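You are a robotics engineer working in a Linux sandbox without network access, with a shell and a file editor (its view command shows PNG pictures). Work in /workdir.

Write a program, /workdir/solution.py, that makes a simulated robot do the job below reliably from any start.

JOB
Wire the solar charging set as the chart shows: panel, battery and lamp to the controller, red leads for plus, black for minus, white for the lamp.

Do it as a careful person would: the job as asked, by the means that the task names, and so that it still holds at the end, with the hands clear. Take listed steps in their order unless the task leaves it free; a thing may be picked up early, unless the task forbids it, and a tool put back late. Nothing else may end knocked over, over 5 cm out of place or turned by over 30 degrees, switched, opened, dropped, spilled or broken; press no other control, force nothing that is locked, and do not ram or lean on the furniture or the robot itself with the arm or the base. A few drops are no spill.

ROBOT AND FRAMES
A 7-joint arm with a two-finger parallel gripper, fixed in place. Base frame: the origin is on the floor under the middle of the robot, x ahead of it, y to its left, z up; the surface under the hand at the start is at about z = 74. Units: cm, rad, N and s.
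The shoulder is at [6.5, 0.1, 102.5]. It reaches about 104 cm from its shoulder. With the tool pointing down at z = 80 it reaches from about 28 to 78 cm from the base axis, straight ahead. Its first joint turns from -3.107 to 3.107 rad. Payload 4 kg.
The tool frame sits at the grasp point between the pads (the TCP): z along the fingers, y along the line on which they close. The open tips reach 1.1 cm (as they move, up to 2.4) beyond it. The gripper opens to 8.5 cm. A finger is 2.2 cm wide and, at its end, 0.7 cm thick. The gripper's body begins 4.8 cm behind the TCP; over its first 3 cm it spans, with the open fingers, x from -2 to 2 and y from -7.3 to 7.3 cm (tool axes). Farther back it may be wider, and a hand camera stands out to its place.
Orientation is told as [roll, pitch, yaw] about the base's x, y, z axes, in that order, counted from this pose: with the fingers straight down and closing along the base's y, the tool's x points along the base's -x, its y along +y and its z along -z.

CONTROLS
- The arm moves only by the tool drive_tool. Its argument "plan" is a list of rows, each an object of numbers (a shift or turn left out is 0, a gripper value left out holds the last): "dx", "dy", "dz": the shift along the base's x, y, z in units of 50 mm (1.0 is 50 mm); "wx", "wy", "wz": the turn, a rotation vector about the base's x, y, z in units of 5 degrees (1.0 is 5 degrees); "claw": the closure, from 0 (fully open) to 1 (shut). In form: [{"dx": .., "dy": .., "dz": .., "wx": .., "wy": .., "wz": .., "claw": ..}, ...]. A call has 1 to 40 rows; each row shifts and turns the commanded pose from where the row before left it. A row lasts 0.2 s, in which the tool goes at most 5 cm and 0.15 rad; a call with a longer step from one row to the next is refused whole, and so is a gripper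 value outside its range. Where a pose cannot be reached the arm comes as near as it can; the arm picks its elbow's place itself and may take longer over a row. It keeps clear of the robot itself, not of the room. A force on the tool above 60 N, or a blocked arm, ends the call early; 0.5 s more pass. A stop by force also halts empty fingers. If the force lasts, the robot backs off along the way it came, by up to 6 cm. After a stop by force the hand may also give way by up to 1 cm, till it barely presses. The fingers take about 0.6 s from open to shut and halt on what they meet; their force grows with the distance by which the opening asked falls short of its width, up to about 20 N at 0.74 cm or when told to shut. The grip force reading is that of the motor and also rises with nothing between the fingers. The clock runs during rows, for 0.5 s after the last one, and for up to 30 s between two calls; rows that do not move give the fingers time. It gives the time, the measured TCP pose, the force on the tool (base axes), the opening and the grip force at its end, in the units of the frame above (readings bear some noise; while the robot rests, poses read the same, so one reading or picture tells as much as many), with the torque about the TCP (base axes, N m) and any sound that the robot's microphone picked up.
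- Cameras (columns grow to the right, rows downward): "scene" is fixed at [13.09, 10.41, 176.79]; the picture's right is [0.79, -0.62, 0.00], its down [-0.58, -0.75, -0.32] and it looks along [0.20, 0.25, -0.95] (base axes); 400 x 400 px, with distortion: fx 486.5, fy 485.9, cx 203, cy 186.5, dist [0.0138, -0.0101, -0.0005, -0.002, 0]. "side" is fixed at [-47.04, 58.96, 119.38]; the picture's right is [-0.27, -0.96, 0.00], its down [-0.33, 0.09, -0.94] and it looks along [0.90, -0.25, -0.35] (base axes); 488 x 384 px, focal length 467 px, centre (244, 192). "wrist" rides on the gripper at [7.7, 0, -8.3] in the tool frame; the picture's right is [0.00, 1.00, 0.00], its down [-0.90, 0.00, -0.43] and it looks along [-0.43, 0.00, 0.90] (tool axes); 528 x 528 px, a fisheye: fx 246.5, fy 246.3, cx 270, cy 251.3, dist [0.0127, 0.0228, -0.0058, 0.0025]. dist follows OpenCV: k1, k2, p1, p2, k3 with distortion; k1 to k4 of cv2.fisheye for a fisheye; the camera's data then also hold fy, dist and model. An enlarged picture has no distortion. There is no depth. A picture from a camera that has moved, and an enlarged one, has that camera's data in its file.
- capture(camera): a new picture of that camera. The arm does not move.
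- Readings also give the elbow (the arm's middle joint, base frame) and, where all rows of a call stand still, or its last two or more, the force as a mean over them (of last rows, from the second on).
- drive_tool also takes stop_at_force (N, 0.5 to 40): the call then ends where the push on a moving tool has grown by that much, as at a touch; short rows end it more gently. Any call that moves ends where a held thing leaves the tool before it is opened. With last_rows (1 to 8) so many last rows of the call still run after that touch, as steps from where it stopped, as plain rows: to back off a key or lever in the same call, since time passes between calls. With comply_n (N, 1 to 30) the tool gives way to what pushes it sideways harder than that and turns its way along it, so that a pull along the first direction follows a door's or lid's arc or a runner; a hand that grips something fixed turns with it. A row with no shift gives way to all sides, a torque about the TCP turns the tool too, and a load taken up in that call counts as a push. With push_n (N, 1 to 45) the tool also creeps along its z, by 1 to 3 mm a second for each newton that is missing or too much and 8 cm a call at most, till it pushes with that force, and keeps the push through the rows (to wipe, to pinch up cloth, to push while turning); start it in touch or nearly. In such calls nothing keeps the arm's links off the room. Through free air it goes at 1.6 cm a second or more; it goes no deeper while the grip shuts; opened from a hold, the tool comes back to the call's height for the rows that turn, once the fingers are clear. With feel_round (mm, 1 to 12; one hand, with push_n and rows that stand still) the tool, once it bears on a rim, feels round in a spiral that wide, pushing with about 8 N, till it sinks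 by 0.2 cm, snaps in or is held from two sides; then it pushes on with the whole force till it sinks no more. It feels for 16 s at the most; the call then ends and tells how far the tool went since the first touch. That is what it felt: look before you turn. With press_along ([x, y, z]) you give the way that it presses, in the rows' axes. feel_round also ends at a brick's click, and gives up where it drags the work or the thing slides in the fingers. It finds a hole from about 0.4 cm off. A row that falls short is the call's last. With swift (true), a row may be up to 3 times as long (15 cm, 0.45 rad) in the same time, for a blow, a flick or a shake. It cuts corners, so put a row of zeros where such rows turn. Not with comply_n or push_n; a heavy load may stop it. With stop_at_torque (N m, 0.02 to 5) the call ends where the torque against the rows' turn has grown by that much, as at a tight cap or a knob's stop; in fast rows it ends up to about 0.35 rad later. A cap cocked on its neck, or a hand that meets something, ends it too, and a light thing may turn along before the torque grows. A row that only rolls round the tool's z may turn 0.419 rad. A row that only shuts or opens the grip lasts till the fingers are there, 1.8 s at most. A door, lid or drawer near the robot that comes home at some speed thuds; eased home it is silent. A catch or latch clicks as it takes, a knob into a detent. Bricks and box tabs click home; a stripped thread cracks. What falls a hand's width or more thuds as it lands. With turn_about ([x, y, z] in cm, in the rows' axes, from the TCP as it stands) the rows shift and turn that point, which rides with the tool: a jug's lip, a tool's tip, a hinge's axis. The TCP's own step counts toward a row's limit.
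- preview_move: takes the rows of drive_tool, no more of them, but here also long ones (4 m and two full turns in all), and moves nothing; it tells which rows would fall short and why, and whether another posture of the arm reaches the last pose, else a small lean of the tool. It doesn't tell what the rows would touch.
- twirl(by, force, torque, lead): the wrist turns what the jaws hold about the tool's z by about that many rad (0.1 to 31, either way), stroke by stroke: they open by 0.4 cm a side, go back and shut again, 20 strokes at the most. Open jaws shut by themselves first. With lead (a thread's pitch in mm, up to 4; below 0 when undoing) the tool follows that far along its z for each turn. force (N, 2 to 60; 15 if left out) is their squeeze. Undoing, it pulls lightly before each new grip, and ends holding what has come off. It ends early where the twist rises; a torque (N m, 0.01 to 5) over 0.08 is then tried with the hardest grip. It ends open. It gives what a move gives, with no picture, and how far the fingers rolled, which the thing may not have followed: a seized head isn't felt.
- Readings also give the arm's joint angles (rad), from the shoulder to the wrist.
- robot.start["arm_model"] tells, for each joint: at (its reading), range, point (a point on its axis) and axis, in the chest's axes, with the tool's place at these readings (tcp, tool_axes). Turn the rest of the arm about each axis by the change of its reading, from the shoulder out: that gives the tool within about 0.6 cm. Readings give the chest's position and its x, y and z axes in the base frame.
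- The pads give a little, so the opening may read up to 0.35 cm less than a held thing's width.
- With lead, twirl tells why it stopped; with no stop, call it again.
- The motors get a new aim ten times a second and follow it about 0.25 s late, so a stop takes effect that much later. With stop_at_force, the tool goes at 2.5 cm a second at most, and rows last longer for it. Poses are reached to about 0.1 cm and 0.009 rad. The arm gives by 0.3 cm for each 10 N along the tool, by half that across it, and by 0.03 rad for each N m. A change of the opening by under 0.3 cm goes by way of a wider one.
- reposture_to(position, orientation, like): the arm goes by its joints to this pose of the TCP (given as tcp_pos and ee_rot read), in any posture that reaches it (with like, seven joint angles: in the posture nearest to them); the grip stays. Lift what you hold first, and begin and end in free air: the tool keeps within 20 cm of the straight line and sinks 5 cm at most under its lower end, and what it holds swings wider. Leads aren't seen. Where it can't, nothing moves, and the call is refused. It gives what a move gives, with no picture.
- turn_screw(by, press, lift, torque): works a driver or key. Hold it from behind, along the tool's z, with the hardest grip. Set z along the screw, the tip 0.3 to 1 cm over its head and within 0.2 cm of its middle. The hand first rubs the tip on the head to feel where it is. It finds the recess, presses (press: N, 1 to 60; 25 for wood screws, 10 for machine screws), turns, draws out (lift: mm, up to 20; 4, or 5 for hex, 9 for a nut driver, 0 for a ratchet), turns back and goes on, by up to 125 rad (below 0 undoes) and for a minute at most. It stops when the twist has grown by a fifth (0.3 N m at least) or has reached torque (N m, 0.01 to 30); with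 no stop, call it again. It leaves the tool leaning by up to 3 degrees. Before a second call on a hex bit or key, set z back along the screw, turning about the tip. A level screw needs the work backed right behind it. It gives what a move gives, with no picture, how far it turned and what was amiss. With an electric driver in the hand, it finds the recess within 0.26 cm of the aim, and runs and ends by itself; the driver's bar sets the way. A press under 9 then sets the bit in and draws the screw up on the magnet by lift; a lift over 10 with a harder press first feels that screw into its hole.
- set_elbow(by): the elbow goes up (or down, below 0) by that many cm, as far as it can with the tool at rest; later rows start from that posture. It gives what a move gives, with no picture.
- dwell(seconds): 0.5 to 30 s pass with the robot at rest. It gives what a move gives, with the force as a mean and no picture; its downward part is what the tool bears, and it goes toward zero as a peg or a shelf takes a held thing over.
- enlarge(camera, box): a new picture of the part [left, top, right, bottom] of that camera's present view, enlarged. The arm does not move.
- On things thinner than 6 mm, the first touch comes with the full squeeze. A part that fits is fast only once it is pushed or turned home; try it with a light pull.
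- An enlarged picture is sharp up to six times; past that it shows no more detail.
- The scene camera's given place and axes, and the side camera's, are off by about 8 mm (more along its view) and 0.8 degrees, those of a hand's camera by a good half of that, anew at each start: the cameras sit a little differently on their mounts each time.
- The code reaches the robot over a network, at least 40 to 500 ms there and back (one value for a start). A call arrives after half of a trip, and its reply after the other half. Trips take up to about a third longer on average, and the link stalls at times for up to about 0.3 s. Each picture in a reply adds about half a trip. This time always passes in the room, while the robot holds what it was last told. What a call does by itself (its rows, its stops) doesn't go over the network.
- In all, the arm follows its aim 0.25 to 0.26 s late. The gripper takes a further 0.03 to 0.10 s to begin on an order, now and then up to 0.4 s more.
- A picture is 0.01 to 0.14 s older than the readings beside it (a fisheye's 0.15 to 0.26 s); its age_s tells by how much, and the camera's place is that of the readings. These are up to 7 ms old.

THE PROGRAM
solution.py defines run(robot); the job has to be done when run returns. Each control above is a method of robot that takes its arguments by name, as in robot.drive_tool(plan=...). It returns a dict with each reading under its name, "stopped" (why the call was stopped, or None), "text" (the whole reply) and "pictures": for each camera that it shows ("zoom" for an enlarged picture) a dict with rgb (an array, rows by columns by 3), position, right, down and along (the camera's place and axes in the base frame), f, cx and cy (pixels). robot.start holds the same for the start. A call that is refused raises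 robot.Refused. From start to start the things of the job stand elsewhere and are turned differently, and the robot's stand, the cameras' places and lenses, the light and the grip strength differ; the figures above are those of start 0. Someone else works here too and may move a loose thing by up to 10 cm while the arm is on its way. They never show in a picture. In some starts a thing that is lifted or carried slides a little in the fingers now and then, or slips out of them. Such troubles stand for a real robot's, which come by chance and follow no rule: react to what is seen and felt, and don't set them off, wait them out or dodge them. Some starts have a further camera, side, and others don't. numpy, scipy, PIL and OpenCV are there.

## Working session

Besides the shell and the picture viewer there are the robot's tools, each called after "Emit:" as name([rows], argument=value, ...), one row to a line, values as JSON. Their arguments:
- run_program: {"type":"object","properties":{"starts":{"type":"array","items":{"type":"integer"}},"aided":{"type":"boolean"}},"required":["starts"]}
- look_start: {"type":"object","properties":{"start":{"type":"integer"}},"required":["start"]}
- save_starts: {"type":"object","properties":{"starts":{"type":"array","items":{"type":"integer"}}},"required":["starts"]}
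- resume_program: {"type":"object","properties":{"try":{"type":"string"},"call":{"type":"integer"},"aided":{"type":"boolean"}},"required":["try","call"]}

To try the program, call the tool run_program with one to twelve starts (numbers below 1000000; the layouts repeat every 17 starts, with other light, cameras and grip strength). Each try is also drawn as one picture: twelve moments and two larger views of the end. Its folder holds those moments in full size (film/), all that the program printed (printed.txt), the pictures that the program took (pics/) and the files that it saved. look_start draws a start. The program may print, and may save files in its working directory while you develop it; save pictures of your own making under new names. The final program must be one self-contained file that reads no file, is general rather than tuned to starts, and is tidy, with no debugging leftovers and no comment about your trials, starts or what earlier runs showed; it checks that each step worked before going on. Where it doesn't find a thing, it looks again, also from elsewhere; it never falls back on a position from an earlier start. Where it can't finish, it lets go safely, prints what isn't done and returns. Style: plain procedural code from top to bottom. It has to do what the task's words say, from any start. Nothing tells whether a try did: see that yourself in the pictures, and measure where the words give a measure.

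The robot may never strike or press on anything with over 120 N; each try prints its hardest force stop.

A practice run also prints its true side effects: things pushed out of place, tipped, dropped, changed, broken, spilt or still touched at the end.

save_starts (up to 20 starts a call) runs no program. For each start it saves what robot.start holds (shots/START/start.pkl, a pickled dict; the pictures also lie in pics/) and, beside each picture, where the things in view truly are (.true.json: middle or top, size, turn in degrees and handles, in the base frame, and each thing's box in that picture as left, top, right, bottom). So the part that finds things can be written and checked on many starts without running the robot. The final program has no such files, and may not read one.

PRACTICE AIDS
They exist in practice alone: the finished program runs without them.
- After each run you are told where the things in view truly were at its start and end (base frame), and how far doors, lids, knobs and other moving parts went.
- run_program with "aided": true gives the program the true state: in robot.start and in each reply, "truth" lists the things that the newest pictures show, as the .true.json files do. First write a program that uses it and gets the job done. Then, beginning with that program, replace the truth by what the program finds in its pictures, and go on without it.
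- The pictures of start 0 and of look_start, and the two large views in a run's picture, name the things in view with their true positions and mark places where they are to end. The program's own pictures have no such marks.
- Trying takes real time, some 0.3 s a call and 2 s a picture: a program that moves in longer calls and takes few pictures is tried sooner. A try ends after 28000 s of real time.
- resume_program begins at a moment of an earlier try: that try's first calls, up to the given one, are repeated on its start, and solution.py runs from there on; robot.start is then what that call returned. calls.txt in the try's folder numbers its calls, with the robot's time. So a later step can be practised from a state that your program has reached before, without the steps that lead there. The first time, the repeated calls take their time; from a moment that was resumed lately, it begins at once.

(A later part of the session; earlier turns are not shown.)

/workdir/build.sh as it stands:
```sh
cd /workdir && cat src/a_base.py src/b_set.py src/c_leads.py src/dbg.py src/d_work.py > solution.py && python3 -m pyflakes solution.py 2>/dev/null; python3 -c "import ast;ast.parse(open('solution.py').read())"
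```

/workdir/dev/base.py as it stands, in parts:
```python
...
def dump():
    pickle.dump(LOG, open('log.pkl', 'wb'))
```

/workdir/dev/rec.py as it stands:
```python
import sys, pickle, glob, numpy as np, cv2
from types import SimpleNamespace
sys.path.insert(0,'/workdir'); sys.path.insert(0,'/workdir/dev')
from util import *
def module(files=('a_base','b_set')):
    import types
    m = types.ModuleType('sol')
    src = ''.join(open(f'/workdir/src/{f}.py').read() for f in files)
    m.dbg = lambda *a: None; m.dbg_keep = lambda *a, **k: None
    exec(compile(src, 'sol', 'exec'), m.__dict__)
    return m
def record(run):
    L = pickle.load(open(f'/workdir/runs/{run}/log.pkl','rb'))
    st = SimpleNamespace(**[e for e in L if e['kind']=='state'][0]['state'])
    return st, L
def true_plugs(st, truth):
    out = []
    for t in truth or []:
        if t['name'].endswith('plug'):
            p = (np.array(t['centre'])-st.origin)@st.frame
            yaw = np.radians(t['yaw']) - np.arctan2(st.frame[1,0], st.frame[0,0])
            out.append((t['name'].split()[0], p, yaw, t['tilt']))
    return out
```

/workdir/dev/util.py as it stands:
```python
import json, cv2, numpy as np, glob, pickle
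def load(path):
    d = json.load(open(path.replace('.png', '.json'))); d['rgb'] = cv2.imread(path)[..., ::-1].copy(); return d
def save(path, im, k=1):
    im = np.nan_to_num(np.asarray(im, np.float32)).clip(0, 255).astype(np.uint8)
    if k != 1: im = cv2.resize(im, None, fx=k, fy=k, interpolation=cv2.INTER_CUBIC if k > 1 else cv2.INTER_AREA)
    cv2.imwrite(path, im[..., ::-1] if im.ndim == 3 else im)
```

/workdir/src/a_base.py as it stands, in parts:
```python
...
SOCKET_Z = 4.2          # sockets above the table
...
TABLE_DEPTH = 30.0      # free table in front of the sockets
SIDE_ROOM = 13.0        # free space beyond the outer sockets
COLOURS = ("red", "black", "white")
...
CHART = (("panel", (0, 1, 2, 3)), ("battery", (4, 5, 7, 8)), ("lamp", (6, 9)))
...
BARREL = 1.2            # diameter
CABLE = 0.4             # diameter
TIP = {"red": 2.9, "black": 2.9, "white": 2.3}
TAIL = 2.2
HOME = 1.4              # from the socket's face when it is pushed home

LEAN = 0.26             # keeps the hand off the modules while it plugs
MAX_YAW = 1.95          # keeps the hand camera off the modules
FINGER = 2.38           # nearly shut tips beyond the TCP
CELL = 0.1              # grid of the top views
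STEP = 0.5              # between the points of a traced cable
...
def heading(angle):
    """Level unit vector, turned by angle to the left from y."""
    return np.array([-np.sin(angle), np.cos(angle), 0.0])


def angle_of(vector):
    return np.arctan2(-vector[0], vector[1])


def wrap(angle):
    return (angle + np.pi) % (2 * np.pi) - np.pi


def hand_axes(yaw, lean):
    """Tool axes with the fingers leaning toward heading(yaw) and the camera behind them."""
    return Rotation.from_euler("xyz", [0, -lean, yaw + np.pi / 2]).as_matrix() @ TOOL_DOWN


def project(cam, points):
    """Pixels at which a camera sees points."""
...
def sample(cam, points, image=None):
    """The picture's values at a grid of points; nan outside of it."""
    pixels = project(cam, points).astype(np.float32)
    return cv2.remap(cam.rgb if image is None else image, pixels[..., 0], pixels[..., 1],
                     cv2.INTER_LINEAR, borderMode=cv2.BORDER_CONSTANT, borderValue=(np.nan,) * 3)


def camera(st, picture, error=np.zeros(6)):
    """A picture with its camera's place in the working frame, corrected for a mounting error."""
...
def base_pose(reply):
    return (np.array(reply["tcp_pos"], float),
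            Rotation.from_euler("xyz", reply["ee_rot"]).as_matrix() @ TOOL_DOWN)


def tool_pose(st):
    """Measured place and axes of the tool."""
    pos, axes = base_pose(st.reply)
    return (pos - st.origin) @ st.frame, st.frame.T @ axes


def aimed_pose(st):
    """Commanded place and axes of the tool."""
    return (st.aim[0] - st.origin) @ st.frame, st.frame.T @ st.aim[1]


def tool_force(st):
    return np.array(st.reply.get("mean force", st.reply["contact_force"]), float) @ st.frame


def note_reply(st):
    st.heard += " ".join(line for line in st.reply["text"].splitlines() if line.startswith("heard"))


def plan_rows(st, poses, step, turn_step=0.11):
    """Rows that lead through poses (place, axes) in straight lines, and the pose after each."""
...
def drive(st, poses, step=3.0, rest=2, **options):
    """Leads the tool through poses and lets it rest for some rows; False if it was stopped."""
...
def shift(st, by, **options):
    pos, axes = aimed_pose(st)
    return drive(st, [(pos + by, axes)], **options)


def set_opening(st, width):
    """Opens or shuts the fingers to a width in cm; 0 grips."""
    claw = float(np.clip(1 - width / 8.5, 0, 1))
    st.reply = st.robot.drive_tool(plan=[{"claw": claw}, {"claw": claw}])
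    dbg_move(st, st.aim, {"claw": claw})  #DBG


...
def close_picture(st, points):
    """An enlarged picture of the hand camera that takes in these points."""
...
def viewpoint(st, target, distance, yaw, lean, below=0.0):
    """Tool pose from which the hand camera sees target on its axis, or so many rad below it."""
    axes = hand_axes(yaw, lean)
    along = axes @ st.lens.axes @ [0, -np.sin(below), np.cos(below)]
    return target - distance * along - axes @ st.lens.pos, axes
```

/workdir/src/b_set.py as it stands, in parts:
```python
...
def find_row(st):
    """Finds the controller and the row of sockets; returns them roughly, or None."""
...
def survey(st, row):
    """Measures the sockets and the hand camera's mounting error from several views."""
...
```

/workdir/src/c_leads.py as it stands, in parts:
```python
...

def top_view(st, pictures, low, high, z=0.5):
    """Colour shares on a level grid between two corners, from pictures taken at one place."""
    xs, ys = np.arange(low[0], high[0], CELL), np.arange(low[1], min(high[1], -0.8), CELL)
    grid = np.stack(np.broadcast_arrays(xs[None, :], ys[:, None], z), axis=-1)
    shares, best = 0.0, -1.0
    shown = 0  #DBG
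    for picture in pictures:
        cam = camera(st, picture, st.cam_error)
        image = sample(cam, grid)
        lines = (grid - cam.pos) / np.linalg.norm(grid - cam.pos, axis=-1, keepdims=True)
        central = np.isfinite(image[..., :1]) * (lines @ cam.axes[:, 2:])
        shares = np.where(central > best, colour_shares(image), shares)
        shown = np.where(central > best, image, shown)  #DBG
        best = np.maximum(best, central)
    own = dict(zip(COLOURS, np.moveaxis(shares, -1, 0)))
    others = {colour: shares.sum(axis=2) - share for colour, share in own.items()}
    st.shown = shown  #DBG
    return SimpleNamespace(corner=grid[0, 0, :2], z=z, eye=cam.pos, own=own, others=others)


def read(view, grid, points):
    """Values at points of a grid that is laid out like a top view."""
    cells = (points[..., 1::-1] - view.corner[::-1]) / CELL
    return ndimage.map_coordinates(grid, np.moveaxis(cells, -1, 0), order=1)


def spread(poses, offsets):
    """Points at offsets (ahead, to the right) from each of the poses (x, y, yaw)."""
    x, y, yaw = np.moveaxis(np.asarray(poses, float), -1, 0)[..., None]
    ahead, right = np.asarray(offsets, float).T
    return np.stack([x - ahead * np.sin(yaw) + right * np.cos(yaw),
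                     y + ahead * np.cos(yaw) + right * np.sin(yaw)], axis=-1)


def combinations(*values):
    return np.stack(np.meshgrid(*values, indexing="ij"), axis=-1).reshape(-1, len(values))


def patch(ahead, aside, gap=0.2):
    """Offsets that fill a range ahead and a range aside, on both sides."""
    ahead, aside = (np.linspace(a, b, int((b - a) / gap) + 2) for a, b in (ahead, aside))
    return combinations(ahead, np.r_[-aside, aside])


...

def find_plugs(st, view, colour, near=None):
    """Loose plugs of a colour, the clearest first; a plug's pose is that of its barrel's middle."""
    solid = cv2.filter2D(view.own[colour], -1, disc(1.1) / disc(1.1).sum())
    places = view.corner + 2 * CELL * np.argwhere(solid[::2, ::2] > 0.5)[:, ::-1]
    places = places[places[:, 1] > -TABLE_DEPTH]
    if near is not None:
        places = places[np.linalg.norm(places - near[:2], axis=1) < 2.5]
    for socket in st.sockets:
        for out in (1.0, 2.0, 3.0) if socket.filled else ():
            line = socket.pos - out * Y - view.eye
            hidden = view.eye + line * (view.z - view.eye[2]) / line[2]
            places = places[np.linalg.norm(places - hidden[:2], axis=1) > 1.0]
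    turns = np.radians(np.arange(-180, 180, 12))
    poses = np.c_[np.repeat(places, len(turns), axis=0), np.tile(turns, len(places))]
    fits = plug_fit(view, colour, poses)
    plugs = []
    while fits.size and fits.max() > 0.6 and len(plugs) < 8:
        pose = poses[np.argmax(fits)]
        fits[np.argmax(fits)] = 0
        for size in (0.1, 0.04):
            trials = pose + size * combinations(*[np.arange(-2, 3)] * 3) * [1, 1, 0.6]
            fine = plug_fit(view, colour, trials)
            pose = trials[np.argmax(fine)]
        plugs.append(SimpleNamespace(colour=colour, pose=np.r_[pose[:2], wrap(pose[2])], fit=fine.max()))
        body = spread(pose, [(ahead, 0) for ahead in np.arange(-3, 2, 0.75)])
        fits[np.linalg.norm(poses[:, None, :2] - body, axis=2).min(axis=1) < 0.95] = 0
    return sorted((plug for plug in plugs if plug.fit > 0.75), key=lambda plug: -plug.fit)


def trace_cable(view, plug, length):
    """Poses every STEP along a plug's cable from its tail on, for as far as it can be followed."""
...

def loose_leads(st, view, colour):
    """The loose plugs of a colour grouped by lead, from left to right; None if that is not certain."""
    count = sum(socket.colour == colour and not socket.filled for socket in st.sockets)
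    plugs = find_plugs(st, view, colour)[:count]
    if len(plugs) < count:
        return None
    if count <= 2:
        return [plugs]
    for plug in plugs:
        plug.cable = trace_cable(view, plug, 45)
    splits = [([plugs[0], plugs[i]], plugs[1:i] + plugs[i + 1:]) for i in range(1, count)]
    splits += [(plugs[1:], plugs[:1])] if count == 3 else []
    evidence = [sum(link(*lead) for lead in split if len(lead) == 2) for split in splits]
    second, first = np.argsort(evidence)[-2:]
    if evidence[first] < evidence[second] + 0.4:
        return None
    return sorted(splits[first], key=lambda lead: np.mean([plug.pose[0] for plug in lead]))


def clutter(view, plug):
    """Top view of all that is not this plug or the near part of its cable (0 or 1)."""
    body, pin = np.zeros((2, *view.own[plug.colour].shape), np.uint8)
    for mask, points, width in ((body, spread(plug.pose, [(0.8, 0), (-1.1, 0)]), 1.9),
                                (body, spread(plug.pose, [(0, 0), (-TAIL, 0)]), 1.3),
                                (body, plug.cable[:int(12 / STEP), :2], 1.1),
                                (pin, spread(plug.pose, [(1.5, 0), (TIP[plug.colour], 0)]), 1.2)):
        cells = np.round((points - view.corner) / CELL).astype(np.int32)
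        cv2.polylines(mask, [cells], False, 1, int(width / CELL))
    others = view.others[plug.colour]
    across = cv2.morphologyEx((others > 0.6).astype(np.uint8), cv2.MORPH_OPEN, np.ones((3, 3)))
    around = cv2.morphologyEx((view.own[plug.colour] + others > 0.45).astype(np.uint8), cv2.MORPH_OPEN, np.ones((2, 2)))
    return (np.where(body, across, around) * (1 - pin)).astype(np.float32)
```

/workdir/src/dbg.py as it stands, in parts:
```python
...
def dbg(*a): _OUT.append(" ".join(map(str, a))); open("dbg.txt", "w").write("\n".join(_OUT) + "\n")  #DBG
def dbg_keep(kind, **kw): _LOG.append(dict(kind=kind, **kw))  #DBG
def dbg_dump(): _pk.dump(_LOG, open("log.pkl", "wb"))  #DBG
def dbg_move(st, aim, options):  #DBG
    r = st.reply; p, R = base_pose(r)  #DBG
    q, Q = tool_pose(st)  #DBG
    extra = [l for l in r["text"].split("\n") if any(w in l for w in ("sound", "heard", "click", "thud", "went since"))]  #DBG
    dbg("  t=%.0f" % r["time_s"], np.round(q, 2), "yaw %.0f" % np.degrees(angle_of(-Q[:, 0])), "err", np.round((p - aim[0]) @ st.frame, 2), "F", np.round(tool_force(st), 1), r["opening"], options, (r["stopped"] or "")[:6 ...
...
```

```bash
cd /workdir; python3 - <<'E'
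p='src/c_leads.py'; s=open(p).read()
a=s.index('def top_view'); b=s.index('def read(view')
s=s[:a]+'''def level_grid(xs, ys, z):
    return np.stack(np.broadcast_arrays(xs[None, :], ys[:, None], z), axis=-1)


def mosaic(st, pictures, grid, paint):
    """What paint makes of pictures at a grid of points, each point from the picture that has it most central."""
    values, best = 0.0, np.inf
    for picture in pictures:
        cam = camera(st, picture, st.cam_error)
        image = sample(cam, grid)
        if np.isfinite(image).any():
            aside = abs(project(cam, grid)[..., :1] - cam.rgb.shape[1] / 2) + 1e6 * np.isnan(image[..., :1])
            values, best = np.where(aside < best, paint(image), values), np.minimum(best, aside)
    return values * np.ones_like(grid, np.float32)


def top_view(st, pictures, low, high, z=0.5):
    """Colour shares on a level grid between two corners, from pictures taken at one place."""
    grid = level_grid(np.arange(low[0], high[0], CELL), np.arange(low[1], min(high[1], -0.8), CELL), z)
    shares = mosaic(st, pictures, grid, colour_shares)
    own = dict(zip(COLOURS, np.moveaxis(shares, -1, 0)))
    others = {colour: shares.sum(axis=2) - share for colour, share in own.items()}
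    eye = camera(st, pictures[0], st.cam_error).pos
    return SimpleNamespace(corner=grid[0, 0, :2], z=z, eye=eye, own=own, others=others)


'''+s[b:]
s=s.replace('''def find_plugs(st, view, colour, near=None):
    """Loose plugs of a colour, the clearest first; a plug's pose is that of its barrel's middle."""''','''def find_plugs(st, view, colour, near=None):
    """What may be loose plugs of a colour, the clearest first; a plug's pose is that of its barrel's middle."""''')
s=s.replace('''    while fits.size and fits.max() > 0.6 and len(plugs) < 8:''','''    while fits.size and fits.max() > 0.45 and len(plugs) < 6:''')
s=s.replace('''    return sorted((plug for plug in plugs if plug.fit > 0.75), key=lambda plug: -plug.fit)''','''    return sorted(plugs, key=lambda plug: -plug.fit)''')
s=s.replace('''def loose_leads(st, view, colour):
    """The loose plugs of a colour grouped by lead, from left to right; None if that is not certain."""
    count = sum(socket.colour == colour and not socket.filled for socket in st.sockets)
    plugs = find_plugs(st, view, colour)[:count]
    if len(plugs) < count:
        return None
    if count <= 2:
        return [plugs]
''','''def loose_leads(st, view, colour):
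    """The loose plugs of a colour grouped by lead, from left to right; None if that is not certain."""
    plugs = [plug for plug in view.plugs if plug.colour == colour]
    count = empty_sockets(st, colour)
    if len(plugs) < count:
        return None
    if count <= 2:
        return [plugs]
''')
s=s.replace('''def loose_leads(''','''def empty_sockets(st, colour):
    return sum(socket.colour == colour and not socket.filled for socket in st.sockets)


def loose_leads(''')
a=s.index('def clutter')
s=s[:a]+'''def clutter(view, plug, first=0.0, last=12.0):
    """Top view (0 or 1) of all that is not this plug or the part of its cable between two lengths."""
    body, pin = np.zeros((2, *view.own[plug.colour].shape), np.uint8)
    parts = [(body, plug.cable[int(max(first, 0) / STEP):int(last / STEP), :2], 1.1)]
    if first <= 0:
        parts += [(body, spread(plug.pose, [(0.8, 0), (-1.1, 0)]), 1.9),
                  (body, spread(plug.pose, [(0, 0), (-TAIL, 0)]), 1.3),
                  (pin, spread(plug.pose, [(1.5, 0), (TIP[plug.colour], 0)]), 1.2)]
    for mask, points, width in parts:
        cells = np.round((points - view.corner) / CELL).astype(np.int32)
        cv2.polylines(mask, [cells], False, 1, int(width / CELL))
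    others = view.others[plug.colour]
    across, around = (cv2.morphologyEx(mask.astype(np.uint8), cv2.MORPH_OPEN, np.ones((size, size)))
                      for mask, size in ((others > 0.6, 3), (view.own[plug.colour] + others > 0.45, 2)))
    return (np.where(body, across, around) * (1 - pin)).astype(np.float32)


def plug_seen(st, pictures, socket):
    """Whether pictures from above show a plug of its colour sticking out of a socket."""
    x, y = socket.pos[:2]
    view = top_view(st, pictures, (x - 6, y - 11), (x + 6, y), socket.pos[2])
    poses = combinations(x + np.arange(-0.4, 0.41, 0.1), y - HOME - np.arange(-0.3, 1.4, 0.1), [0])
    barrel, tail, flanks = (
        read(view, view.own[socket.colour], spread(poses, patch(*part, 0.1))).mean(axis=1)
        for part in (((-1.2, -0.7), (0, 0.5)), ((-2.1, -1.5), (0, 0.25)), ((-2.1, -1.5), (0.65, 0.8))))
    dbg_keep("seen", x=x, fit=(barrel + tail - flanks).max(), time=st.reply["time_s"])  #DBG
    return (barrel + tail - flanks).max() > 1.2


def plug_gap(st, pictures, socket):
    """How far the plug in a socket is from home, by the outline of its rear end in pictures from above."""
    cell = 0.04
    behind, aside = np.meshgrid(np.arange(0.7, 2.5, cell), np.arange(-1, 1, cell), indexing="ij")
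    half_width = np.interp(behind, [1.25, 1.35, TAIL - 0.05, TAIL + 0.05], [BARREL / 2, 0.42, 0.28, CABLE / 2])
    outline = cv2.GaussianBlur(np.float32(abs(aside) < half_width), (0, 0), 1.5)
    gaps = np.arange(-0.3, 3.2, cell)
    grid = level_grid(socket.pos[0] + np.arange(-1.5, 1.5, cell), socket.pos[1] - HOME - 0.7 - gaps, socket.pos[2])
    blue = np.float32(mosaic(st, pictures, grid, lambda image: np.log(np.nan_to_num(image) + 20))[..., 2])
    match = cv2.matchTemplate(blue, outline if socket.colour == "white" else -outline, cv2.TM_CCOEFF_NORMED)
    return gaps[np.argmax(match.max(axis=1))]
'''
open(p,'w').write(s)

p='src/a_base.py'; s=open(p).read()
s=s.replace('''HOME = 1.4              # from the socket's face when it is pushed home
''','''HOME = 1.4              # from the socket's face when it is pushed home
CABLE_LENGTH = 33.0     # from tail to tail
''')
s=s.replace('''FINGER = 2.38 ''','''CARRY = 5.3             # lifts the fingertips over hanging cables
GUARD = 4.0             # N; ends any move near the leads
FINGER = 2.38 ''')
open(p,'w').write(s)
E
cat > src/d_work.py <<'E'


# ------------------------------------------------------------------ looking

def travel(st, pos, axes):
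    """Rises clear of the leads and goes to a pose; a cable that catches on the fingers is slackened first."""
    for _ in range(6):
        here, turn = aimed_pose(st)
        way = [(np.r_[here[:2], 12], turn)] if here[2] < 11 else []
        if drive(st, way + [(pos, axes)], step=1.5, rest=3, stop_at_force=GUARD):
            return True
        st.story += "^"  #DBG
        shift(st, 0 * Z, rest=4)
        pull = (tool_force(st) + 0.5 * Y) * [1, 1, 0]
        here, turn = aimed_pose(st)
        slack = here + 3 * pull / max(np.linalg.norm(pull), 0.1) - 2 * (here[2] > 10) * Z
        slack[1] = min(slack[1], max(here[1], -4.5))
        drive(st, [(slack, turn)], step=0.5, stop_at_force=GUARD)
        set_opening(st, min(st.reply["opening"] + 0.8, 4))
    return False


def look_down(st, x, y, corners):
    """A picture of these points from straight above a place, or None if the hand cannot get there."""
    axes = hand_axes(0, 0)
    eye = np.array([np.clip(x, st.sockets[0].pos[0] - 5, st.sockets[-1].pos[0] + 3), min(y, -7), 27])
    return close_picture(st, corners) if travel(st, eye - axes @ st.lens.pos, axes) else None


def overview(st, misses):
    """Top view of the table with its loose plugs; after misses it looks from elsewhere and takes fainter ones."""
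    left, right = st.sockets[0].pos[0] - 11, st.sockets[-1].pos[0] + 10
    across, ahead = ((0, 0), (-9, 0), (9, 1), (3, -4))[misses % 4]
    if not travel(st, *viewpoint(st, np.array([(left + right) / 2 + across, ahead - 17, 0]), 42, 0, -0.15, 0.28)):
        return None
    edges = np.linspace(left, right, 7)
    pictures = [close_picture(st, combinations([edges[i] - 5, edges[i + 2] + 5], [2, -33], [0])) for i in (0, 2, 4)]
    dbg_keep("over", pics=pictures, truth=st.truths[-3:], filled=[s.filled for s in st.sockets], time=st.reply["time_s"])  #DBG
    doubtful = [socket for socket in st.sockets if socket.filled and not plug_seen(st, pictures, socket)]
    inspect(st, doubtful)
    view = top_view(st, pictures, (left, -TABLE_DEPTH - 5), (right, 0))
    view.plugs = [plug for colour in COLOURS if empty_sockets(st, colour)
                  for plug in find_plugs(st, view, colour)[:empty_sockets(st, colour)]
                  if plug.fit > max(0.8 - 0.1 * misses, 0.5)]
    return view


def inspect(st, sockets):
    """Looks closely at filled sockets and notes which are empty; returns the gaps of plugs that are not home."""
    proud = []
    while sockets:
        group = [socket for socket in sockets if socket.pos[0] < sockets[0].pos[0] + 16.5]
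        sockets = sockets[len(group):]
        left, right = group[0].pos[0], group[-1].pos[0]
        picture = look_down(st, (left + right) / 2, 0, combinations([left - 4, right + 4], [1, -10], [SOCKET_Z]))
        dbg_keep("inspect", pics=[picture], truth=st.truths[-1:], xs=[s.pos[0] for s in group], time=st.reply["time_s"])  #DBG
        for socket in group if picture else ():
            socket.filled = plug_seen(st, [picture], socket)
            gap = plug_gap(st, [picture], socket)
            dbg("inspect %.0f %s %.2f" % (socket.pos[0], socket.filled, gap))  #DBG
            if not socket.filled: st.story += " LOST%d" % round(socket.pos[0])  #DBG
            if socket.filled and gap > 0.28:
                proud.append((socket, gap))
    return proud


def look_at(st, plug):
    """A close top view round a plug, and the plug as it lies now; None for what is not seen."""
    x, y = plug.pose[:2]
    picture = look_down(st, x, y, [[x - 16, y, 0], [x + 16, y, 0], [x, y - 18, 0], [x, y + 12, 0]])
    if not picture:
        return None, None
    dbg_keep("local", pics=[picture], truth=st.truths[-1:], filled=[s.filled for s in st.sockets], plug=plug.pose, colour=plug.colour, time=st.reply["time_s"])  #DBG
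    view = top_view(st, [picture], (x - 17, max(y - 19, -TABLE_DEPTH - 5)), (x + 17, y + 13))
    plug = next((found for found in find_plugs(st, view, plug.colour, near=plug.pose)
                 if found.fit > min(plug.fit - 0.3, 0.75)), None)
    if plug:
        plug.cable = trace_cable(view, plug, 20)
    return view, plug


# ------------------------------------------------------- choosing the moves

def hand_clear(st, poses, lean, width):
    """At which poses of the pads on the table the hand stays off the modules, the plugs in them and the sides."""
    back = np.tan(lean)
    corners = [(1.2, width / 2 + 0.8), (2.2 - 7 * back, 6.8), (-2.2 - 7 * back, 6.8), (-10.5 - 7 * back, 3)]
    x, y = np.moveaxis(spread(poses, [(a, side * b) for a, b in corners for side in (-1, 1)]), -1, 0)
    clear = ((y < -1.2) & (x > st.sockets[0].pos[0] - SIDE_ROOM) & (x < st.sockets[-1].pos[0] + SIDE_ROOM)).all(axis=-1)
    x, y = np.moveaxis(spread(poses, patch(np.array([-1.5, 1.5]) - 3.6 * back, (0, width / 2 + 2), 0.8)), -1, 0)
    for socket in st.sockets:
        if socket.filled:
            clear &= ~((abs(x - socket.pos[0]) < 0.9) & (y > -HOME - TAIL - 0.6)).any(axis=-1)
    return clear & (abs(poses[..., 2]) <= MAX_YAW) & (poses[..., 1] > -TABLE_DEPTH)


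def hand_pose(pose, lean, lift=0.0):
    """Tool pose with the pads round a barrel at a pose on the table, or so much above it."""
    axes = hand_axes(pose[2], lean)
    height = FINGER * np.cos(lean) + 1.1 * np.sin(lean)
    return np.r_[pose[:2], height + lift] - (height - BARREL / 2) * np.tan(lean) * heading(pose[2]), axes


def grips(st, view, plug):
    """Ways to take hold of a plug, the best first; only those with a lean can plug it in."""
    spots = [(-0.25, LEAN, 0.0), (-0.6, LEAN, 0.3)] + [(ahead, 0.0, 1.2 + 0.2 * abs(ahead)) for ahead in (0, 0.8, -0.8)]
    spots = [(np.r_[spread(plug.pose, [(ahead, 0)])[0], plug.pose[2]], -ahead, BARREL, lean, base)
             for ahead, lean, base in spots if plug.fit > 0.75]
    spots += [(plug.cable[i], TAIL + i * STEP, CABLE, 0.0, 2.2 + 0.08 * i) for i in range(3, len(plug.cable) - 3, 2)]
    found = []
    for pose, behind, thickness, lean, base in spots:
        mess = clutter(view, plug, behind - TAIL - 4, behind + 4)
        tried = sum(np.linalg.norm(pose[:2] - at[:2]) < 0.8 and lean == with_lean for at, with_lean in st.failures)
        for reverse in (0,) if lean else (0, np.pi):
            pads = np.r_[pose[:2], wrap(pose[2] + reverse)]
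            for width, tight in ((thickness + 1.2, 0.0), (thickness + 0.7, 0.4)):
                under, between, around = (read(view, mess, spread(pads, patch(*part, 0.1))).mean() for part in (
                    ((-1.3, 1.3), (width / 2 - 0.1, width / 2 + 0.9)), ((-1.3, 1.3), (0, width / 2)),
                    ((-1.8, 1.8), (0, width / 2 + 1.4))))
                cost = base + tight + 0.1 * reverse + 2 * tried + 70 * (under + between) + 6 * around
                if hand_clear(st, pads, lean, width):
                    found.append(SimpleNamespace(pads=pads, behind=behind, thickness=thickness, lean=lean,
                                                 width=width, cost=cost))
    return sorted(found, key=lambda grip: grip.cost)


def loop_reach(sockets, places):
    """Under 1 for places that the hanging leads of these sockets may come to cover."""
    left, right = sockets[0].pos[0], sockets[-1].pos[0]
    return np.hypot((places[..., 0] - (left + right) / 2) / ((right - left) / 2 + 3.3),
                    np.minimum(places[..., 1] + HOME + TAIL, 0) / 15.5)


def free_places(st, view, plug, grip, move):
    """Poses of the pads that lay a plug where it can be taken for plugging, the best first."""
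    far = 14 if move.avoid else 9
    shifts = combinations(np.arange(-9, 9.1), np.arange(-far, 9.1), [0, -0.5, 0.5, -1.0, 1.0, -1.4, 1.4])
    shifts = shifts[np.linalg.norm(shifts[:, :2], axis=1) > 2.5]
    pads, yaws = grip.pads[:2] + shifts[:, :2], shifts[:, 2]
    turns = yaws - plug.pose[2]
    if grip.thickness == CABLE:
        trailing = plug.pose[:2] - pads
        pulled = (np.linalg.norm(trailing, axis=1) > grip.behind + 1.5) & (yaws == 0)
        pads, yaws = pads[pulled], angle_of(trailing[pulled].T)
        turns = yaws - angle_of(plug.pose[:2] - grip.pads[:2])
    laid = np.c_[spread(np.c_[pads, yaws], [(grip.behind, 0)])[:, 0], yaws]
    pads = np.c_[pads, grip.pads[2] + wrap(turns)]
    mess = clutter(view, plug, 0, grip.behind + 12)
    cost = (60 * read(view, mess, spread(laid, patch((-2.2, 2.8), (0, 2.4), 0.25))).mean(axis=1)
            + 10 * read(view, mess, spread(laid, patch((-3, 3.5), (0, 3.3), 0.3))).mean(axis=1)
            + 60 * read(view, mess, spread(pads, patch((-1.5, 1.5), (0, 2.0), 0.25))).mean(axis=1)
            + 0.12 * np.linalg.norm(pads[:, :2] - grip.pads[:2], axis=1) + 0.6 * abs(yaws)
            + 5 * ~hand_clear(st, laid, LEAN, 3.5) + np.maximum(laid[:, 1] + 6.5, 0) + np.maximum(-22 - laid[:, 1], 0))
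    if move.avoid:
        cost += 30 * np.maximum(1.1 - loop_reach(move.avoid, laid), 0)
    allowed = hand_clear(st, pads, grip.lean, grip.width)
    if move.anchor:
        tail = move.anchor.pos[:2] - (0, HOME + TAIL)
        allowed &= np.linalg.norm(pads[:, :2] - tail, axis=1) < CABLE_LENGTH - grip.behind - 2
    order = np.argsort(cost[allowed])
    return pads[allowed][order], cost[allowed][order]


def hardship(st, view, plug):
    """What speaks against handling this plug next."""
    plug.cable = trace_cable(view, plug, 14)
    options = grips(st, view, plug)
    failures = sum(np.linalg.norm(plug.pose[:2] - at[:2]) < 1.5 for at, _ in st.failures)
    return 5 * failures + (4 * min(options[0].cost, 5) if options else 40)


def clearing_move(st, view, sockets):
    """A move that lays a plug of a later lead out of the way of these sockets' leads, or None."""
    colours = {socket.colour for socket in sockets}
    plugs = [plug for plug in view.plugs if plug.colour not in colours and loop_reach(sockets, plug.pose) < 1
             and not any(socket.filled for socket in st.sockets if socket.colour == plug.colour)]
    if not plugs:
        return None
    plug = min(plugs, key=lambda plug: hardship(st, view, plug))
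    return SimpleNamespace(plug=plug, socket=None, anchor=None, avoid=sockets)


def plugging_move(st, view, sockets):
    """The move that best takes a plug to one of these sockets; None if their leads are not made out."""
    moves = []
    for colour in COLOURS:
        empty = [socket for socket in sockets if socket.colour == colour and not socket.filled]
        anchor = next((socket for socket in sockets if socket.colour == colour and socket.filled), None)
        leads = loose_leads(st, view, colour) if empty else None
        lead = next((lead for lead in leads or () if len(lead) == len(empty)), None)
        if lead is None:
            continue
        mean_yaw = angle_of(sum(heading(plug.pose[2]) for plug in lead))
        lead = sorted(lead, key=lambda plug: plug.pose[:2] @ [np.cos(mean_yaw), np.sin(mean_yaw)])
        for plug, socket in zip(lead, empty):
            cost = hardship(st, view, plug) + 8 * sum(
                abs(other.pose[0] - socket.pos[0]) < 2.3 and other.pose[1] > -15
                for other in view.plugs if other is not plug)
            if len(lead) == 2:
                partner, side = (lead[1], 1) if plug is lead[0] else (lead[0], -1)
                bend = spread(plug.pose, [(-8, 0)])[0]
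                passes = np.interp(partner.pose[1], [min(bend[1], -8), -4], [bend[0], socket.pos[0]])
                cost += 0.7 * np.linalg.norm(plug.pose[:2] - socket.pos[:2])
                cost += 15 * ((partner.pose[0] - passes) * side < 2.5)
            moves.append(SimpleNamespace(plug=plug, socket=socket, anchor=anchor, avoid=None, cost=cost))
    dbg("moves", ["%.1f %s %s f%.2f >%d" % (m.cost, m.plug.colour, np.round(m.plug.pose, 1), m.plug.fit, round(m.socket.pos[0])) for m in moves])  #DBG
    return min(moves, key=lambda move: move.cost, default=None)


# ------------------------------------------------------- handling the plugs

def reachable(st, poses):
    rows, _ = plan_rows(st, poses, 20.0, 0.5)
    reply = st.robot.preview_move(plan=rows)
    if "every row is in reach" not in reply["text"]: dbg("preview", reply["text"][:300].replace("\n", " | "))  #DBG
    return "every row is in reach" in reply["text"]


def settle(st, pos):
    """Takes out what the arm is off from a place."""
    for _ in range(2):
        error = pos - tool_pose(st)[0]
        if np.linalg.norm(error) > 0.15:
            shift(st, error, stop_at_force=GUARD)


def touch_down(st, pads, lean):
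    """Lowers the fingers at a pose till they touch, and eases off; returns whether that was the bare table."""
    level = hand_pose(pads, lean)[0][2]
    if shift(st, (level + 1.0 - aimed_pose(st)[0][2]) * Z, step=0.5, rest=0, stop_at_force=3):
        shift(st, -1.5 * Z, step=0.2, rest=0, stop_at_force=3)
    height = tool_pose(st)[0][2] - level
    st.table = min(st.table, height)
    shift(st, 0.13 * Z)
    dbg("touch %.2f" % height)  #DBG
    return height < st.table + 0.18


def let_go(st, width):
    """Opens the fingers and draws them back."""
    set_opening(st, width)
    shift(st, -2.5 * aimed_pose(st)[1][:, 2], step=0.5, rest=0, stop_at_force=GUARD)


def holds(st, thickness):
    return max(thickness - 0.3, 0.1) < st.reply["opening"] < thickness + 0.2


def take(st, grip):
    """Takes hold of a plug or its cable on the table; False, with the fingers open, if that failed."""
    pos, axes = hand_pose(grip.pads, grip.lean, CARRY)
    set_opening(st, grip.width)
    if drive(st, [(np.r_[pos[:2], 13], axes), (pos, axes)], step=1.5, stop_at_force=GUARD):
        settle(st, pos)
        if touch_down(st, grip.pads, grip.lean) and np.linalg.norm((tool_pose(st)[0] - pos)[:2]) < 0.5:
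            set_opening(st, 0)
    dbg("take: opening %.2f" % st.reply["opening"])  #DBG
    if holds(st, grip.thickness):
        return True
    let_go(st, grip.width)
    return False


def lay_down(st, grip, pads, lift):
    """Carries what the fingers hold so much above the table to a pose and leaves it there."""
    pos, axes = aimed_pose(st)
    goal = hand_pose(pads, grip.lean, lift)[0]
    height = max(goal[2], pos[2])
    yaws = np.linspace(angle_of(-axes[:, 0]), pads[2], 5)
    way = [(np.r_[xy, height], hand_axes(yaw, grip.lean)) for xy, yaw in zip(np.linspace(pos[:2], goal[:2], 5), yaws)]
    if not drive(st, way, step=0.5, stop_at_force=GUARD):
        st.story += "s"  #DBG
        back = (pos - aimed_pose(st)[0]) * [1, 1, 0]
        shift(st, back * min(2.5 / (np.linalg.norm(back) + 1e-6), 1), step=0.5, stop_at_force=GUARD)
    if aimed_pose(st)[0][1] < -HOME - TAIL:
        touch_down(st, pads, grip.lean)
    let_go(st, grip.width)


def push_home(st, socket, barrel):
    """Pushes the held plug into the socket before it; returns whether it snapped in and how far it is from home."""
    def gap():
        pos, axes = tool_pose(st)
        return socket.pos[1] - HOME - (pos + axes @ barrel)[1]

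    st.heard = ""
    shift(st, (gap() + 0.3) * Y, step=0.2, rest=0, stop_at_force=6)
    first = gap()  #DBG
    if 0.7 < gap() < 2.2:
        st.reply = st.robot.drive_tool(plan=[{"dx": 0.0}] * 3, push_n=12, feel_round=5,
                                       press_along=st.frame[:, 1].tolist())
        note_reply(st)
        st.aim = base_pose(st.reply)
        dbg_move(st, st.aim, "feel")  #DBG
    if gap() < 1.0:
        shift(st, (max(gap(), 0) + 1.2) * Y, step=0.15, rest=3, stop_at_force=17)
    dbg("push: first %.2f gap %.2f heard %r" % (first, gap(), st.heard))  #DBG
    return "snap" in st.heard, gap()


def is_fast(st):
    """Tries the held plug with a light pull."""
    before = tool_pose(st)[0][1]
    shift(st, -0.7 * Y, step=0.1, rest=0, stop_at_force=3)
    dbg("pull: moved %.2f" % (before - tool_pose(st)[0][1]))  #DBG
    return before - tool_pose(st)[0][1] < 0.15


def socket_grip(socket, gap):
    """Tool pose with the pads round a plug that sticks in its socket, gap short of home."""
    x, y, z = socket.pos
    return hand_pose(np.array([x, y - HOME - gap - 0.3, 0]), LEAN, z - BARREL / 2 - 0.1)


def regrip(st, socket, gap):
    """Grips a plug that sticks in its socket anew; returns its barrel's place in the tool."""
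    pos, axes = socket_grip(socket, gap)
    set_opening(st, BARREL + 0.9)
    drive(st, [(pos, axes)], step=0.4, stop_at_force=GUARD)
    set_opening(st, 0)
    return (socket.pos - (HOME + gap) * Y - tool_pose(st)[0]) @ axes


def seat(st, socket, barrel):
    """Pushes the held plug home, gripping it anew if it sticks; True once it is fast."""
    for last in (False, False, True):
        snapped, gap = push_home(st, socket, barrel)
        if (snapped or last) and gap < 0.7 + snapped and is_fast(st):
            return True
        if last or gap > TIP[socket.colour] - HOME - 0.3:
            return False
        barrel = regrip(st, socket, 0.5)
        if not holds(st, BARREL):
            return False


def press_again(st, socket, gap):
    """Pushes a plug home that stands out of its socket."""
    pos, axes = socket_grip(socket, gap)
    st.story += " P%d" % round(socket.pos[0])  #DBG
    set_opening(st, BARREL + 0.9)
    if travel(st, pos - 7 * axes[:, 2], axes):
        settle(st, pos - 7 * axes[:, 2])
        barrel = regrip(st, socket, gap)
        if holds(st, BARREL):
            push_home(st, socket, barrel)
            is_fast(st)
        let_go(st, BARREL + 1.2)


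def plug_in(st, view, plug, grip, socket):
    """Carries the held plug to its socket and seats it; lays it down again if that fails."""
    pos, axes = tool_pose(st)
    barrel = (np.r_[plug.pose[:2], BARREL / 2] - pos) @ axes * [1, 0, 1]
    square = hand_axes(0, LEAN)
    front = socket.pos - (TIP[plug.colour] + 1.0) * Y - square @ barrel
    high = pos[2] + CARRY
    way = [(np.r_[pos[:2], high], axes), (np.r_[pos[0], min(pos[1], -7.5), high], square),
           (np.r_[front[0], front[1] - 1.0, high], square), (front, square)]
    if drive(st, way, step=0.5, stop_at_force=GUARD) and holds(st, BARREL):
        settle(st, front)
        socket.filled = seat(st, socket, barrel)
        if not socket.filled:
            drive(st, [(front, square), (front - 2.5 * Y + 1.7 * Z, square)], step=0.5, stop_at_force=15)
    if socket.filled or st.reply["opening"] < 0.1:
        let_go(st, BARREL + 1.2)
        return
    here = tool_pose(st)[0]
    spots = combinations(here[0] + np.arange(-8, 8.1), np.arange(min(here[1], -7), min(here[1], -7) - 11, -1.0), [0])
    cost = (60 * read(view, clutter(view, plug), spread(spots, patch((-2.2, 2.8), (0, 2.6), 0.25))).mean(axis=1)
            + 0.12 * np.linalg.norm(spots[:, :2] - here[:2], axis=1) + 50 * ~hand_clear(st, spots, LEAN, 3.5)
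            + 0.1 * np.linalg.norm(spots[:, :2] - plug.pose[:2], axis=1))
    lay_down(st, grip, spots[np.argmin(cost)], CARRY)


def choose_grip(st, view, plug, move):
    """The best grip within reach, with the pose at which to lay the plug down; None for one that plugs it in."""
    options = []
    for grip in grips(st, view, plug)[:14]:
        if options and grip.cost > min(option[0] for option in options):
            break
        if grip.lean and move.socket:
            options.append((grip.cost, grip, None))
        elif grip.width > grip.thickness + 1 or all(grip.behind != option[1].behind for option in options):
            places, costs = free_places(st, view, plug, grip, move)
            options += [(grip.cost + 0.5 * cost, grip, place) for place, cost in zip(places[:9:8], costs[:9:8])]
    for cost, grip, place in sorted(options, key=lambda option: option[0]):
        dbg("grip %s f%.2f cost %.1f/%.1f behind %.1f lean %.1f w %.1f at %s to %s" % (np.round(plug.pose, 2), plug.fit, grip.cost, cost, grip.behind, grip.lean, grip.width, np.round(grip.pads, 1), place if place is None else np.round(place, 1)))  #DBG
        if reachable(st, [hand_pose(pads, grip.lean) for pads in (grip.pads, place) if pads is not None]):
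            return grip, place
    return None, None


def make_move(st, whole_view, move):
    """Plugs a plug in or, where that is not the aim or it cannot be gripped for that, lays it in a better place."""
    view, plug = look_at(st, move.plug)
    grip, place = choose_grip(st, view, plug, move) if plug else (None, None)
    st.story += " %s%s" % (move.plug.colour[0], "?" if not grip else round(move.socket.pos[0]) if place is None else "~p"[bool(move.avoid)] + "c" * (grip.thickness == CABLE))  #DBG
    if not grip:
        st.failures.append((move.plug.pose, None))
    elif not take(st, grip):
        st.failures.append((grip.pads, grip.lean))
        st.story += "x"  #DBG
    elif place is None:
        plug_in(st, whole_view, plug, grip, move.socket)
        st.story += "" if move.socket.filled else "!"  #DBG
    else:
        swept = spread(np.linspace(grip.pads, place, 30), patch((-1.6, 1.6), (0, 2.0), 0.3))
        crossing = read(view, clutter(view, plug, 0, grip.behind + 14), swept).mean(axis=1).max() > 0.02
        st.story += "h" * bool(crossing)  #DBG
        lay_down(st, grip, place, CARRY if crossing else 1.2)


def wire(st):
    """Makes the chart's connections in its order, then checks that every plug is home; True if so."""
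    steps = [[st.sockets[number] for number in numbers] for _, numbers in CHART]
    misses = clearings = 0
    for _ in range(60):
        view = overview(st, misses)
        if view is None or misses > 8:
            return False
        sockets = next((step for step in steps if not all(socket.filled for socket in step)), None)
        if sockets is None:
            proud = inspect(st, st.sockets)
            if not proud and all(socket.filled for socket in st.sockets):
                return True
            for socket, gap in proud:
                press_again(st, socket, gap)
            misses += 3
            continue
        move = clearing_move(st, view, sockets) if clearings < 5 else None
        clearings += move is not None
        move = move or plugging_move(st, view, sockets)
        misses = 0 if move else misses + 1
        if move:
            make_move(st, view, move)
        else: st.story += " -"  #DBG
    return False


def run(robot):
    pos, axes = base_pose(robot.start)
    st = SimpleNamespace(robot=robot, reply=robot.start, aim=(pos, axes), origin=pos, frame=axes,
                         cam_error=np.zeros(6), heard="", failures=[], table=0.2)
    st.truths, st.story = [], ""  #DBG
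    st.lens = camera(st, robot.start["pictures"]["wrist"])
    row = find_row(st)
    if not row or not survey(st, row):
        print("Not done: the sockets were not found, so nothing is wired.")
        return
    dbg_keep("state", state={k: v for k, v in vars(st).items() if k not in ("robot", "truths")})  #DBG
    import atexit; atexit.register(dbg_dump)  #DBG
    done = wire(st)
    pos, axes = aimed_pose(st)
    travel(st, np.r_[pos[0], min(pos[1], -10), max(pos[2], 25)], axes)
    print(st.story); dbg_dump()  #DBG
    missing = [name for name, numbers in CHART if not all(st.sockets[number].filled for number in numbers)]
    if done:
        print("Done: panel, battery and lamp are wired to the controller.")
    elif missing:
        print("Not done: not wired to the controller: " + ", ".join(missing) + ".")
    else:
        print("Not done: not every plug could be seen to be home.")
E
sh build.sh; cat > dev/t_plan.py <<'E'
# offline: plan on recorded overviews
from rec import *
import time
S=module(('a_base','b_set','c_leads','d_work'))
S.dbg=lambda *a: print('   ',' '.join(map(str,a))[:210])
run=sys.argv[1]; st,L=record(run); st.story=''; st.failures=[]; st.truths=[None]*3
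O=[e for e in L if e['kind']=='over']
S.travel=lambda *a: True; S.reachable=lambda *a: True; S.inspect=lambda st,s: s and print('doubt',[round(x.pos[0]) for x in s])
for i in map(int,sys.argv[2:]):
    e=O[i]; t=time.time()
    for s,f in zip(st.sockets,e['filled']): s.filled=f
    it=iter(e['pics']); S.close_picture=lambda *a: next(it)
    view=S.overview(st,0); t1=time.time()
    sockets=next([st.sockets[n] for n in ns] for _,ns in S.CHART if not all(st.sockets[n].filled for n in ns))
    move=S.clearing_move(st,view,sockets) or S.plugging_move(st,view,sockets); t2=time.time()
    if move:
        move.plug.cable=S.trace_cable(view,move.plug,20); S.choose_grip(st,view,move.plug,move)
    print(i,'avoid' if move and move.avoid else '', '%.1f %.1f %.1f'%(t1-t,t2-t1,time.time()-t2))
E
cd dev; python3 t_plan.py 012_start13 0 4 10 2>&1 | tail -20; python3 t_plan.py 012_start5 4 14 2>&1 | tail
```

```text
    moves ['44.0 red [-26.7  -9.    0.1] f1.31 >-20', '19.2 red [-20.3  -9.5   0.2] f1.39 >-8', '5.6 black [-14.8  -7.9  -0.3] f1.27 >-16', '7.3 black [-9.  -9.1 -0.2] f1.32 >-4']
    grip [-14.84  -7.94  -0.29] f1.27 cost 0.0/0.0 behind 0.2 lean 0.3 w 2.4 at [-14.9  -8.2  -0.3] to None
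0  6.3 3.6 0.4
    grip [  2.26 -11.44   0.02] f1.39 cost 0.0/0.3 behind 0.2 lean 0.3 w 2.4 at [  2.3 -11.7   0. ] to [  0.3 -16.7   0. ]
4 avoid 3.9 0.5 2.2
    moves ['19.5 white [-2.5 -4.5  1.1] f1.35 >8']
    grip [-2.48 -4.5   1.13] f1.35 cost 4.9/8.5 behind 13.7 lean 0.0 w 1.1 at [  9.3 -11.4   1. ] to [ 18.3 -16.4   1.1]
10  2.9 0.3 0.7
    grip [ 5.87 -9.   -0.51] f1.45 cost 0.0/0.5 behind 0.2 lean 0.3 w 2.4 at [ 5.7 -9.2 -0.5] to [ -2.3 -13.2   0. ]
4 avoid 4.0 0.5 2.1
    moves []
14  2.4 0.0 0.0
```

```bash
cd /workdir/dev; cat > mkviews.py <<'E'
from rec import *
from multiprocessing import Pool
S=module(('a_base','b_set','c_leads'))
def one(r):
    st,L=record(r); out=[]; last=None
    for e in L:
        if e['kind'] not in ('over','local'): continue
        P=[]
        for t in e['truth']:
            for p in true_plugs(st,t):
                if not any(np.linalg.norm(p[1]-q[1])<0.1 for q in P): P.append(p)
        if e['kind']=='over':
            key=(np.round([p[1] for p in P]).tolist(), np.round(e['pics'][0]['position'],-1).tolist())
            if key==last or all(e['filled']): continue
            last=key
            v=S.top_view(st,e['pics'],(st.sockets[0].pos[0]-11,-35),(st.sockets[-1].pos[0]+10,0))
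        else:
            x,y=e['plug'][:2]; v=S.top_view(st,e['pics'],(x-14,y-14),(x+14,y+12))
        out.append(dict(kind=e['kind'],sh=(np.dstack(list(v.own.values()))*255).astype(np.uint8),corner=v.corner,eye=v.eye,P=P,filled=e['filled'],t=e['time'],plug=e.get('plug'),colour=e.get('colour')))
    pickle.dump((st.sockets,out),open(f'/tmp/v_{r}.pkl','wb'))
runs=[r.split('/')[-1] for a in sys.argv[1:] for r in sorted(glob.glob(f'/workdir/runs/{a}'))]
with Pool(2) as p: p.map(one,runs,1)
E
cat > t_det.py <<'E'
from rec import *
from multiprocessing import Pool
S=module(('a_base','b_set','c_leads'))
def load(e):
    sh=e['sh'].astype(np.float32)/255; own=dict(zip(S.COLOURS,np.moveaxis(sh,-1,0)))
    return SimpleNamespace(corner=e['corner'],z=0.5,eye=e['eye'],own={k:np.ascontiguousarray(v) for k,v in own.items()},others={c:sh.sum(2)-s for c,s in own.items()})
def one(f):
    socks,E=pickle.load(open(f,'rb')); st=SimpleNamespace(sockets=socks); T,F=[],[]
    for k,e in enumerate(E):
        if e['kind']!='over': continue
        v=load(e)
        for s,x in zip(socks,e['filled']): s.filled=x
        for c in S.COLOURS:
            if not S.empty_sockets(st,c): continue
            found=S.find_plugs(st,v,c); used=set()
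            for cc,p,yaw,tilt in e['P']:
                if cc!=c or p[2]>2.5: continue
                d=[np.linalg.norm(q.pose[:2]-p[:2]) for q in found]
                j=int(np.argmin(d)) if d else -1
                if d and d[j]<1.1:
                    used.add(j); q=found[j]; lat=(q.pose[:2]-p[:2])@[np.cos(q.pose[2]),np.sin(q.pose[2])]
                    T.append((f[7:-4],k,c,float(q.fit),lat,(p[:2]-q.pose[:2])@S.heading(q.pose[2])[:2],np.degrees(S.wrap(q.pose[2]-yaw)),p))
                else: T.append((f[7:-4],k,c,0,0,0,0,p))
            F+=[(f[7:-4],k,c,float(q.fit),q.pose) for j,q in enumerate(found) if j not in used]
    return T,F
if __name__=='__main__':
    with Pool(2) as p: R=p.map(one,sorted(glob.glob('/tmp/v_*.pkl')),1)
    T=sum((r[0] for r in R),[]); F=sum((r[1] for r in R),[]); pickle.dump((T,F),open('/tmp/det.pkl','wb'))
    for c in S.COLOURS:
        a=np.array([t[3:7] for t in T if t[2]==c]); f=np.array([t[3] for t in F if t[2]==c]+[0])
        ok=a[:,0]>0
        print(c,len(a),'true fit',np.percentile(a[:,0],[0,1,3,10,50]).round(2),'n<.8',(a[:,0]<0.8).sum(),'lat',np.percentile(abs(a[ok,1]),[50,99]).round(2),'long',np.percentile(a[ok,2],[1,50,99]).round(2),'yaw>10',(abs(a[ok,3])>10).sum(),'false',np.sort(f)[::-1][:5].round(2),(f>0.6).sum())
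E
time python3 mkviews.py '01[12]_*'; time python3 t_det.py
```

```text
red 359 true fit [0.57 0.99 1.16 1.27 1.4 ] n<.8 2 lat [0.06 0.32] long [-0.58  0.28  0.51] yaw>10 24 false [0.66 0.63 0.63 0.62 0.62] 7
black 270 true fit [0.64 0.97 1.11 1.17 1.33] n<.8 1 lat [0.07 0.34] long [0.03 0.32 0.52] yaw>10 0 false [0.88 0.86 0.82 0.81 0.81] 147
white 405 true fit [0.47 0.73 0.87 1.19 1.43] n<.8 11 lat [0.07 0.27] long [-0.34 -0.08  0.18] yaw>10 2 false [0.95 0.82 0.82 0.77 0.73] 40
real	2m39.572s
user	4m24.590s
sys	0m19.620s

real	2m25.674s
user	4m15.733s
sys	0m13.701s
```

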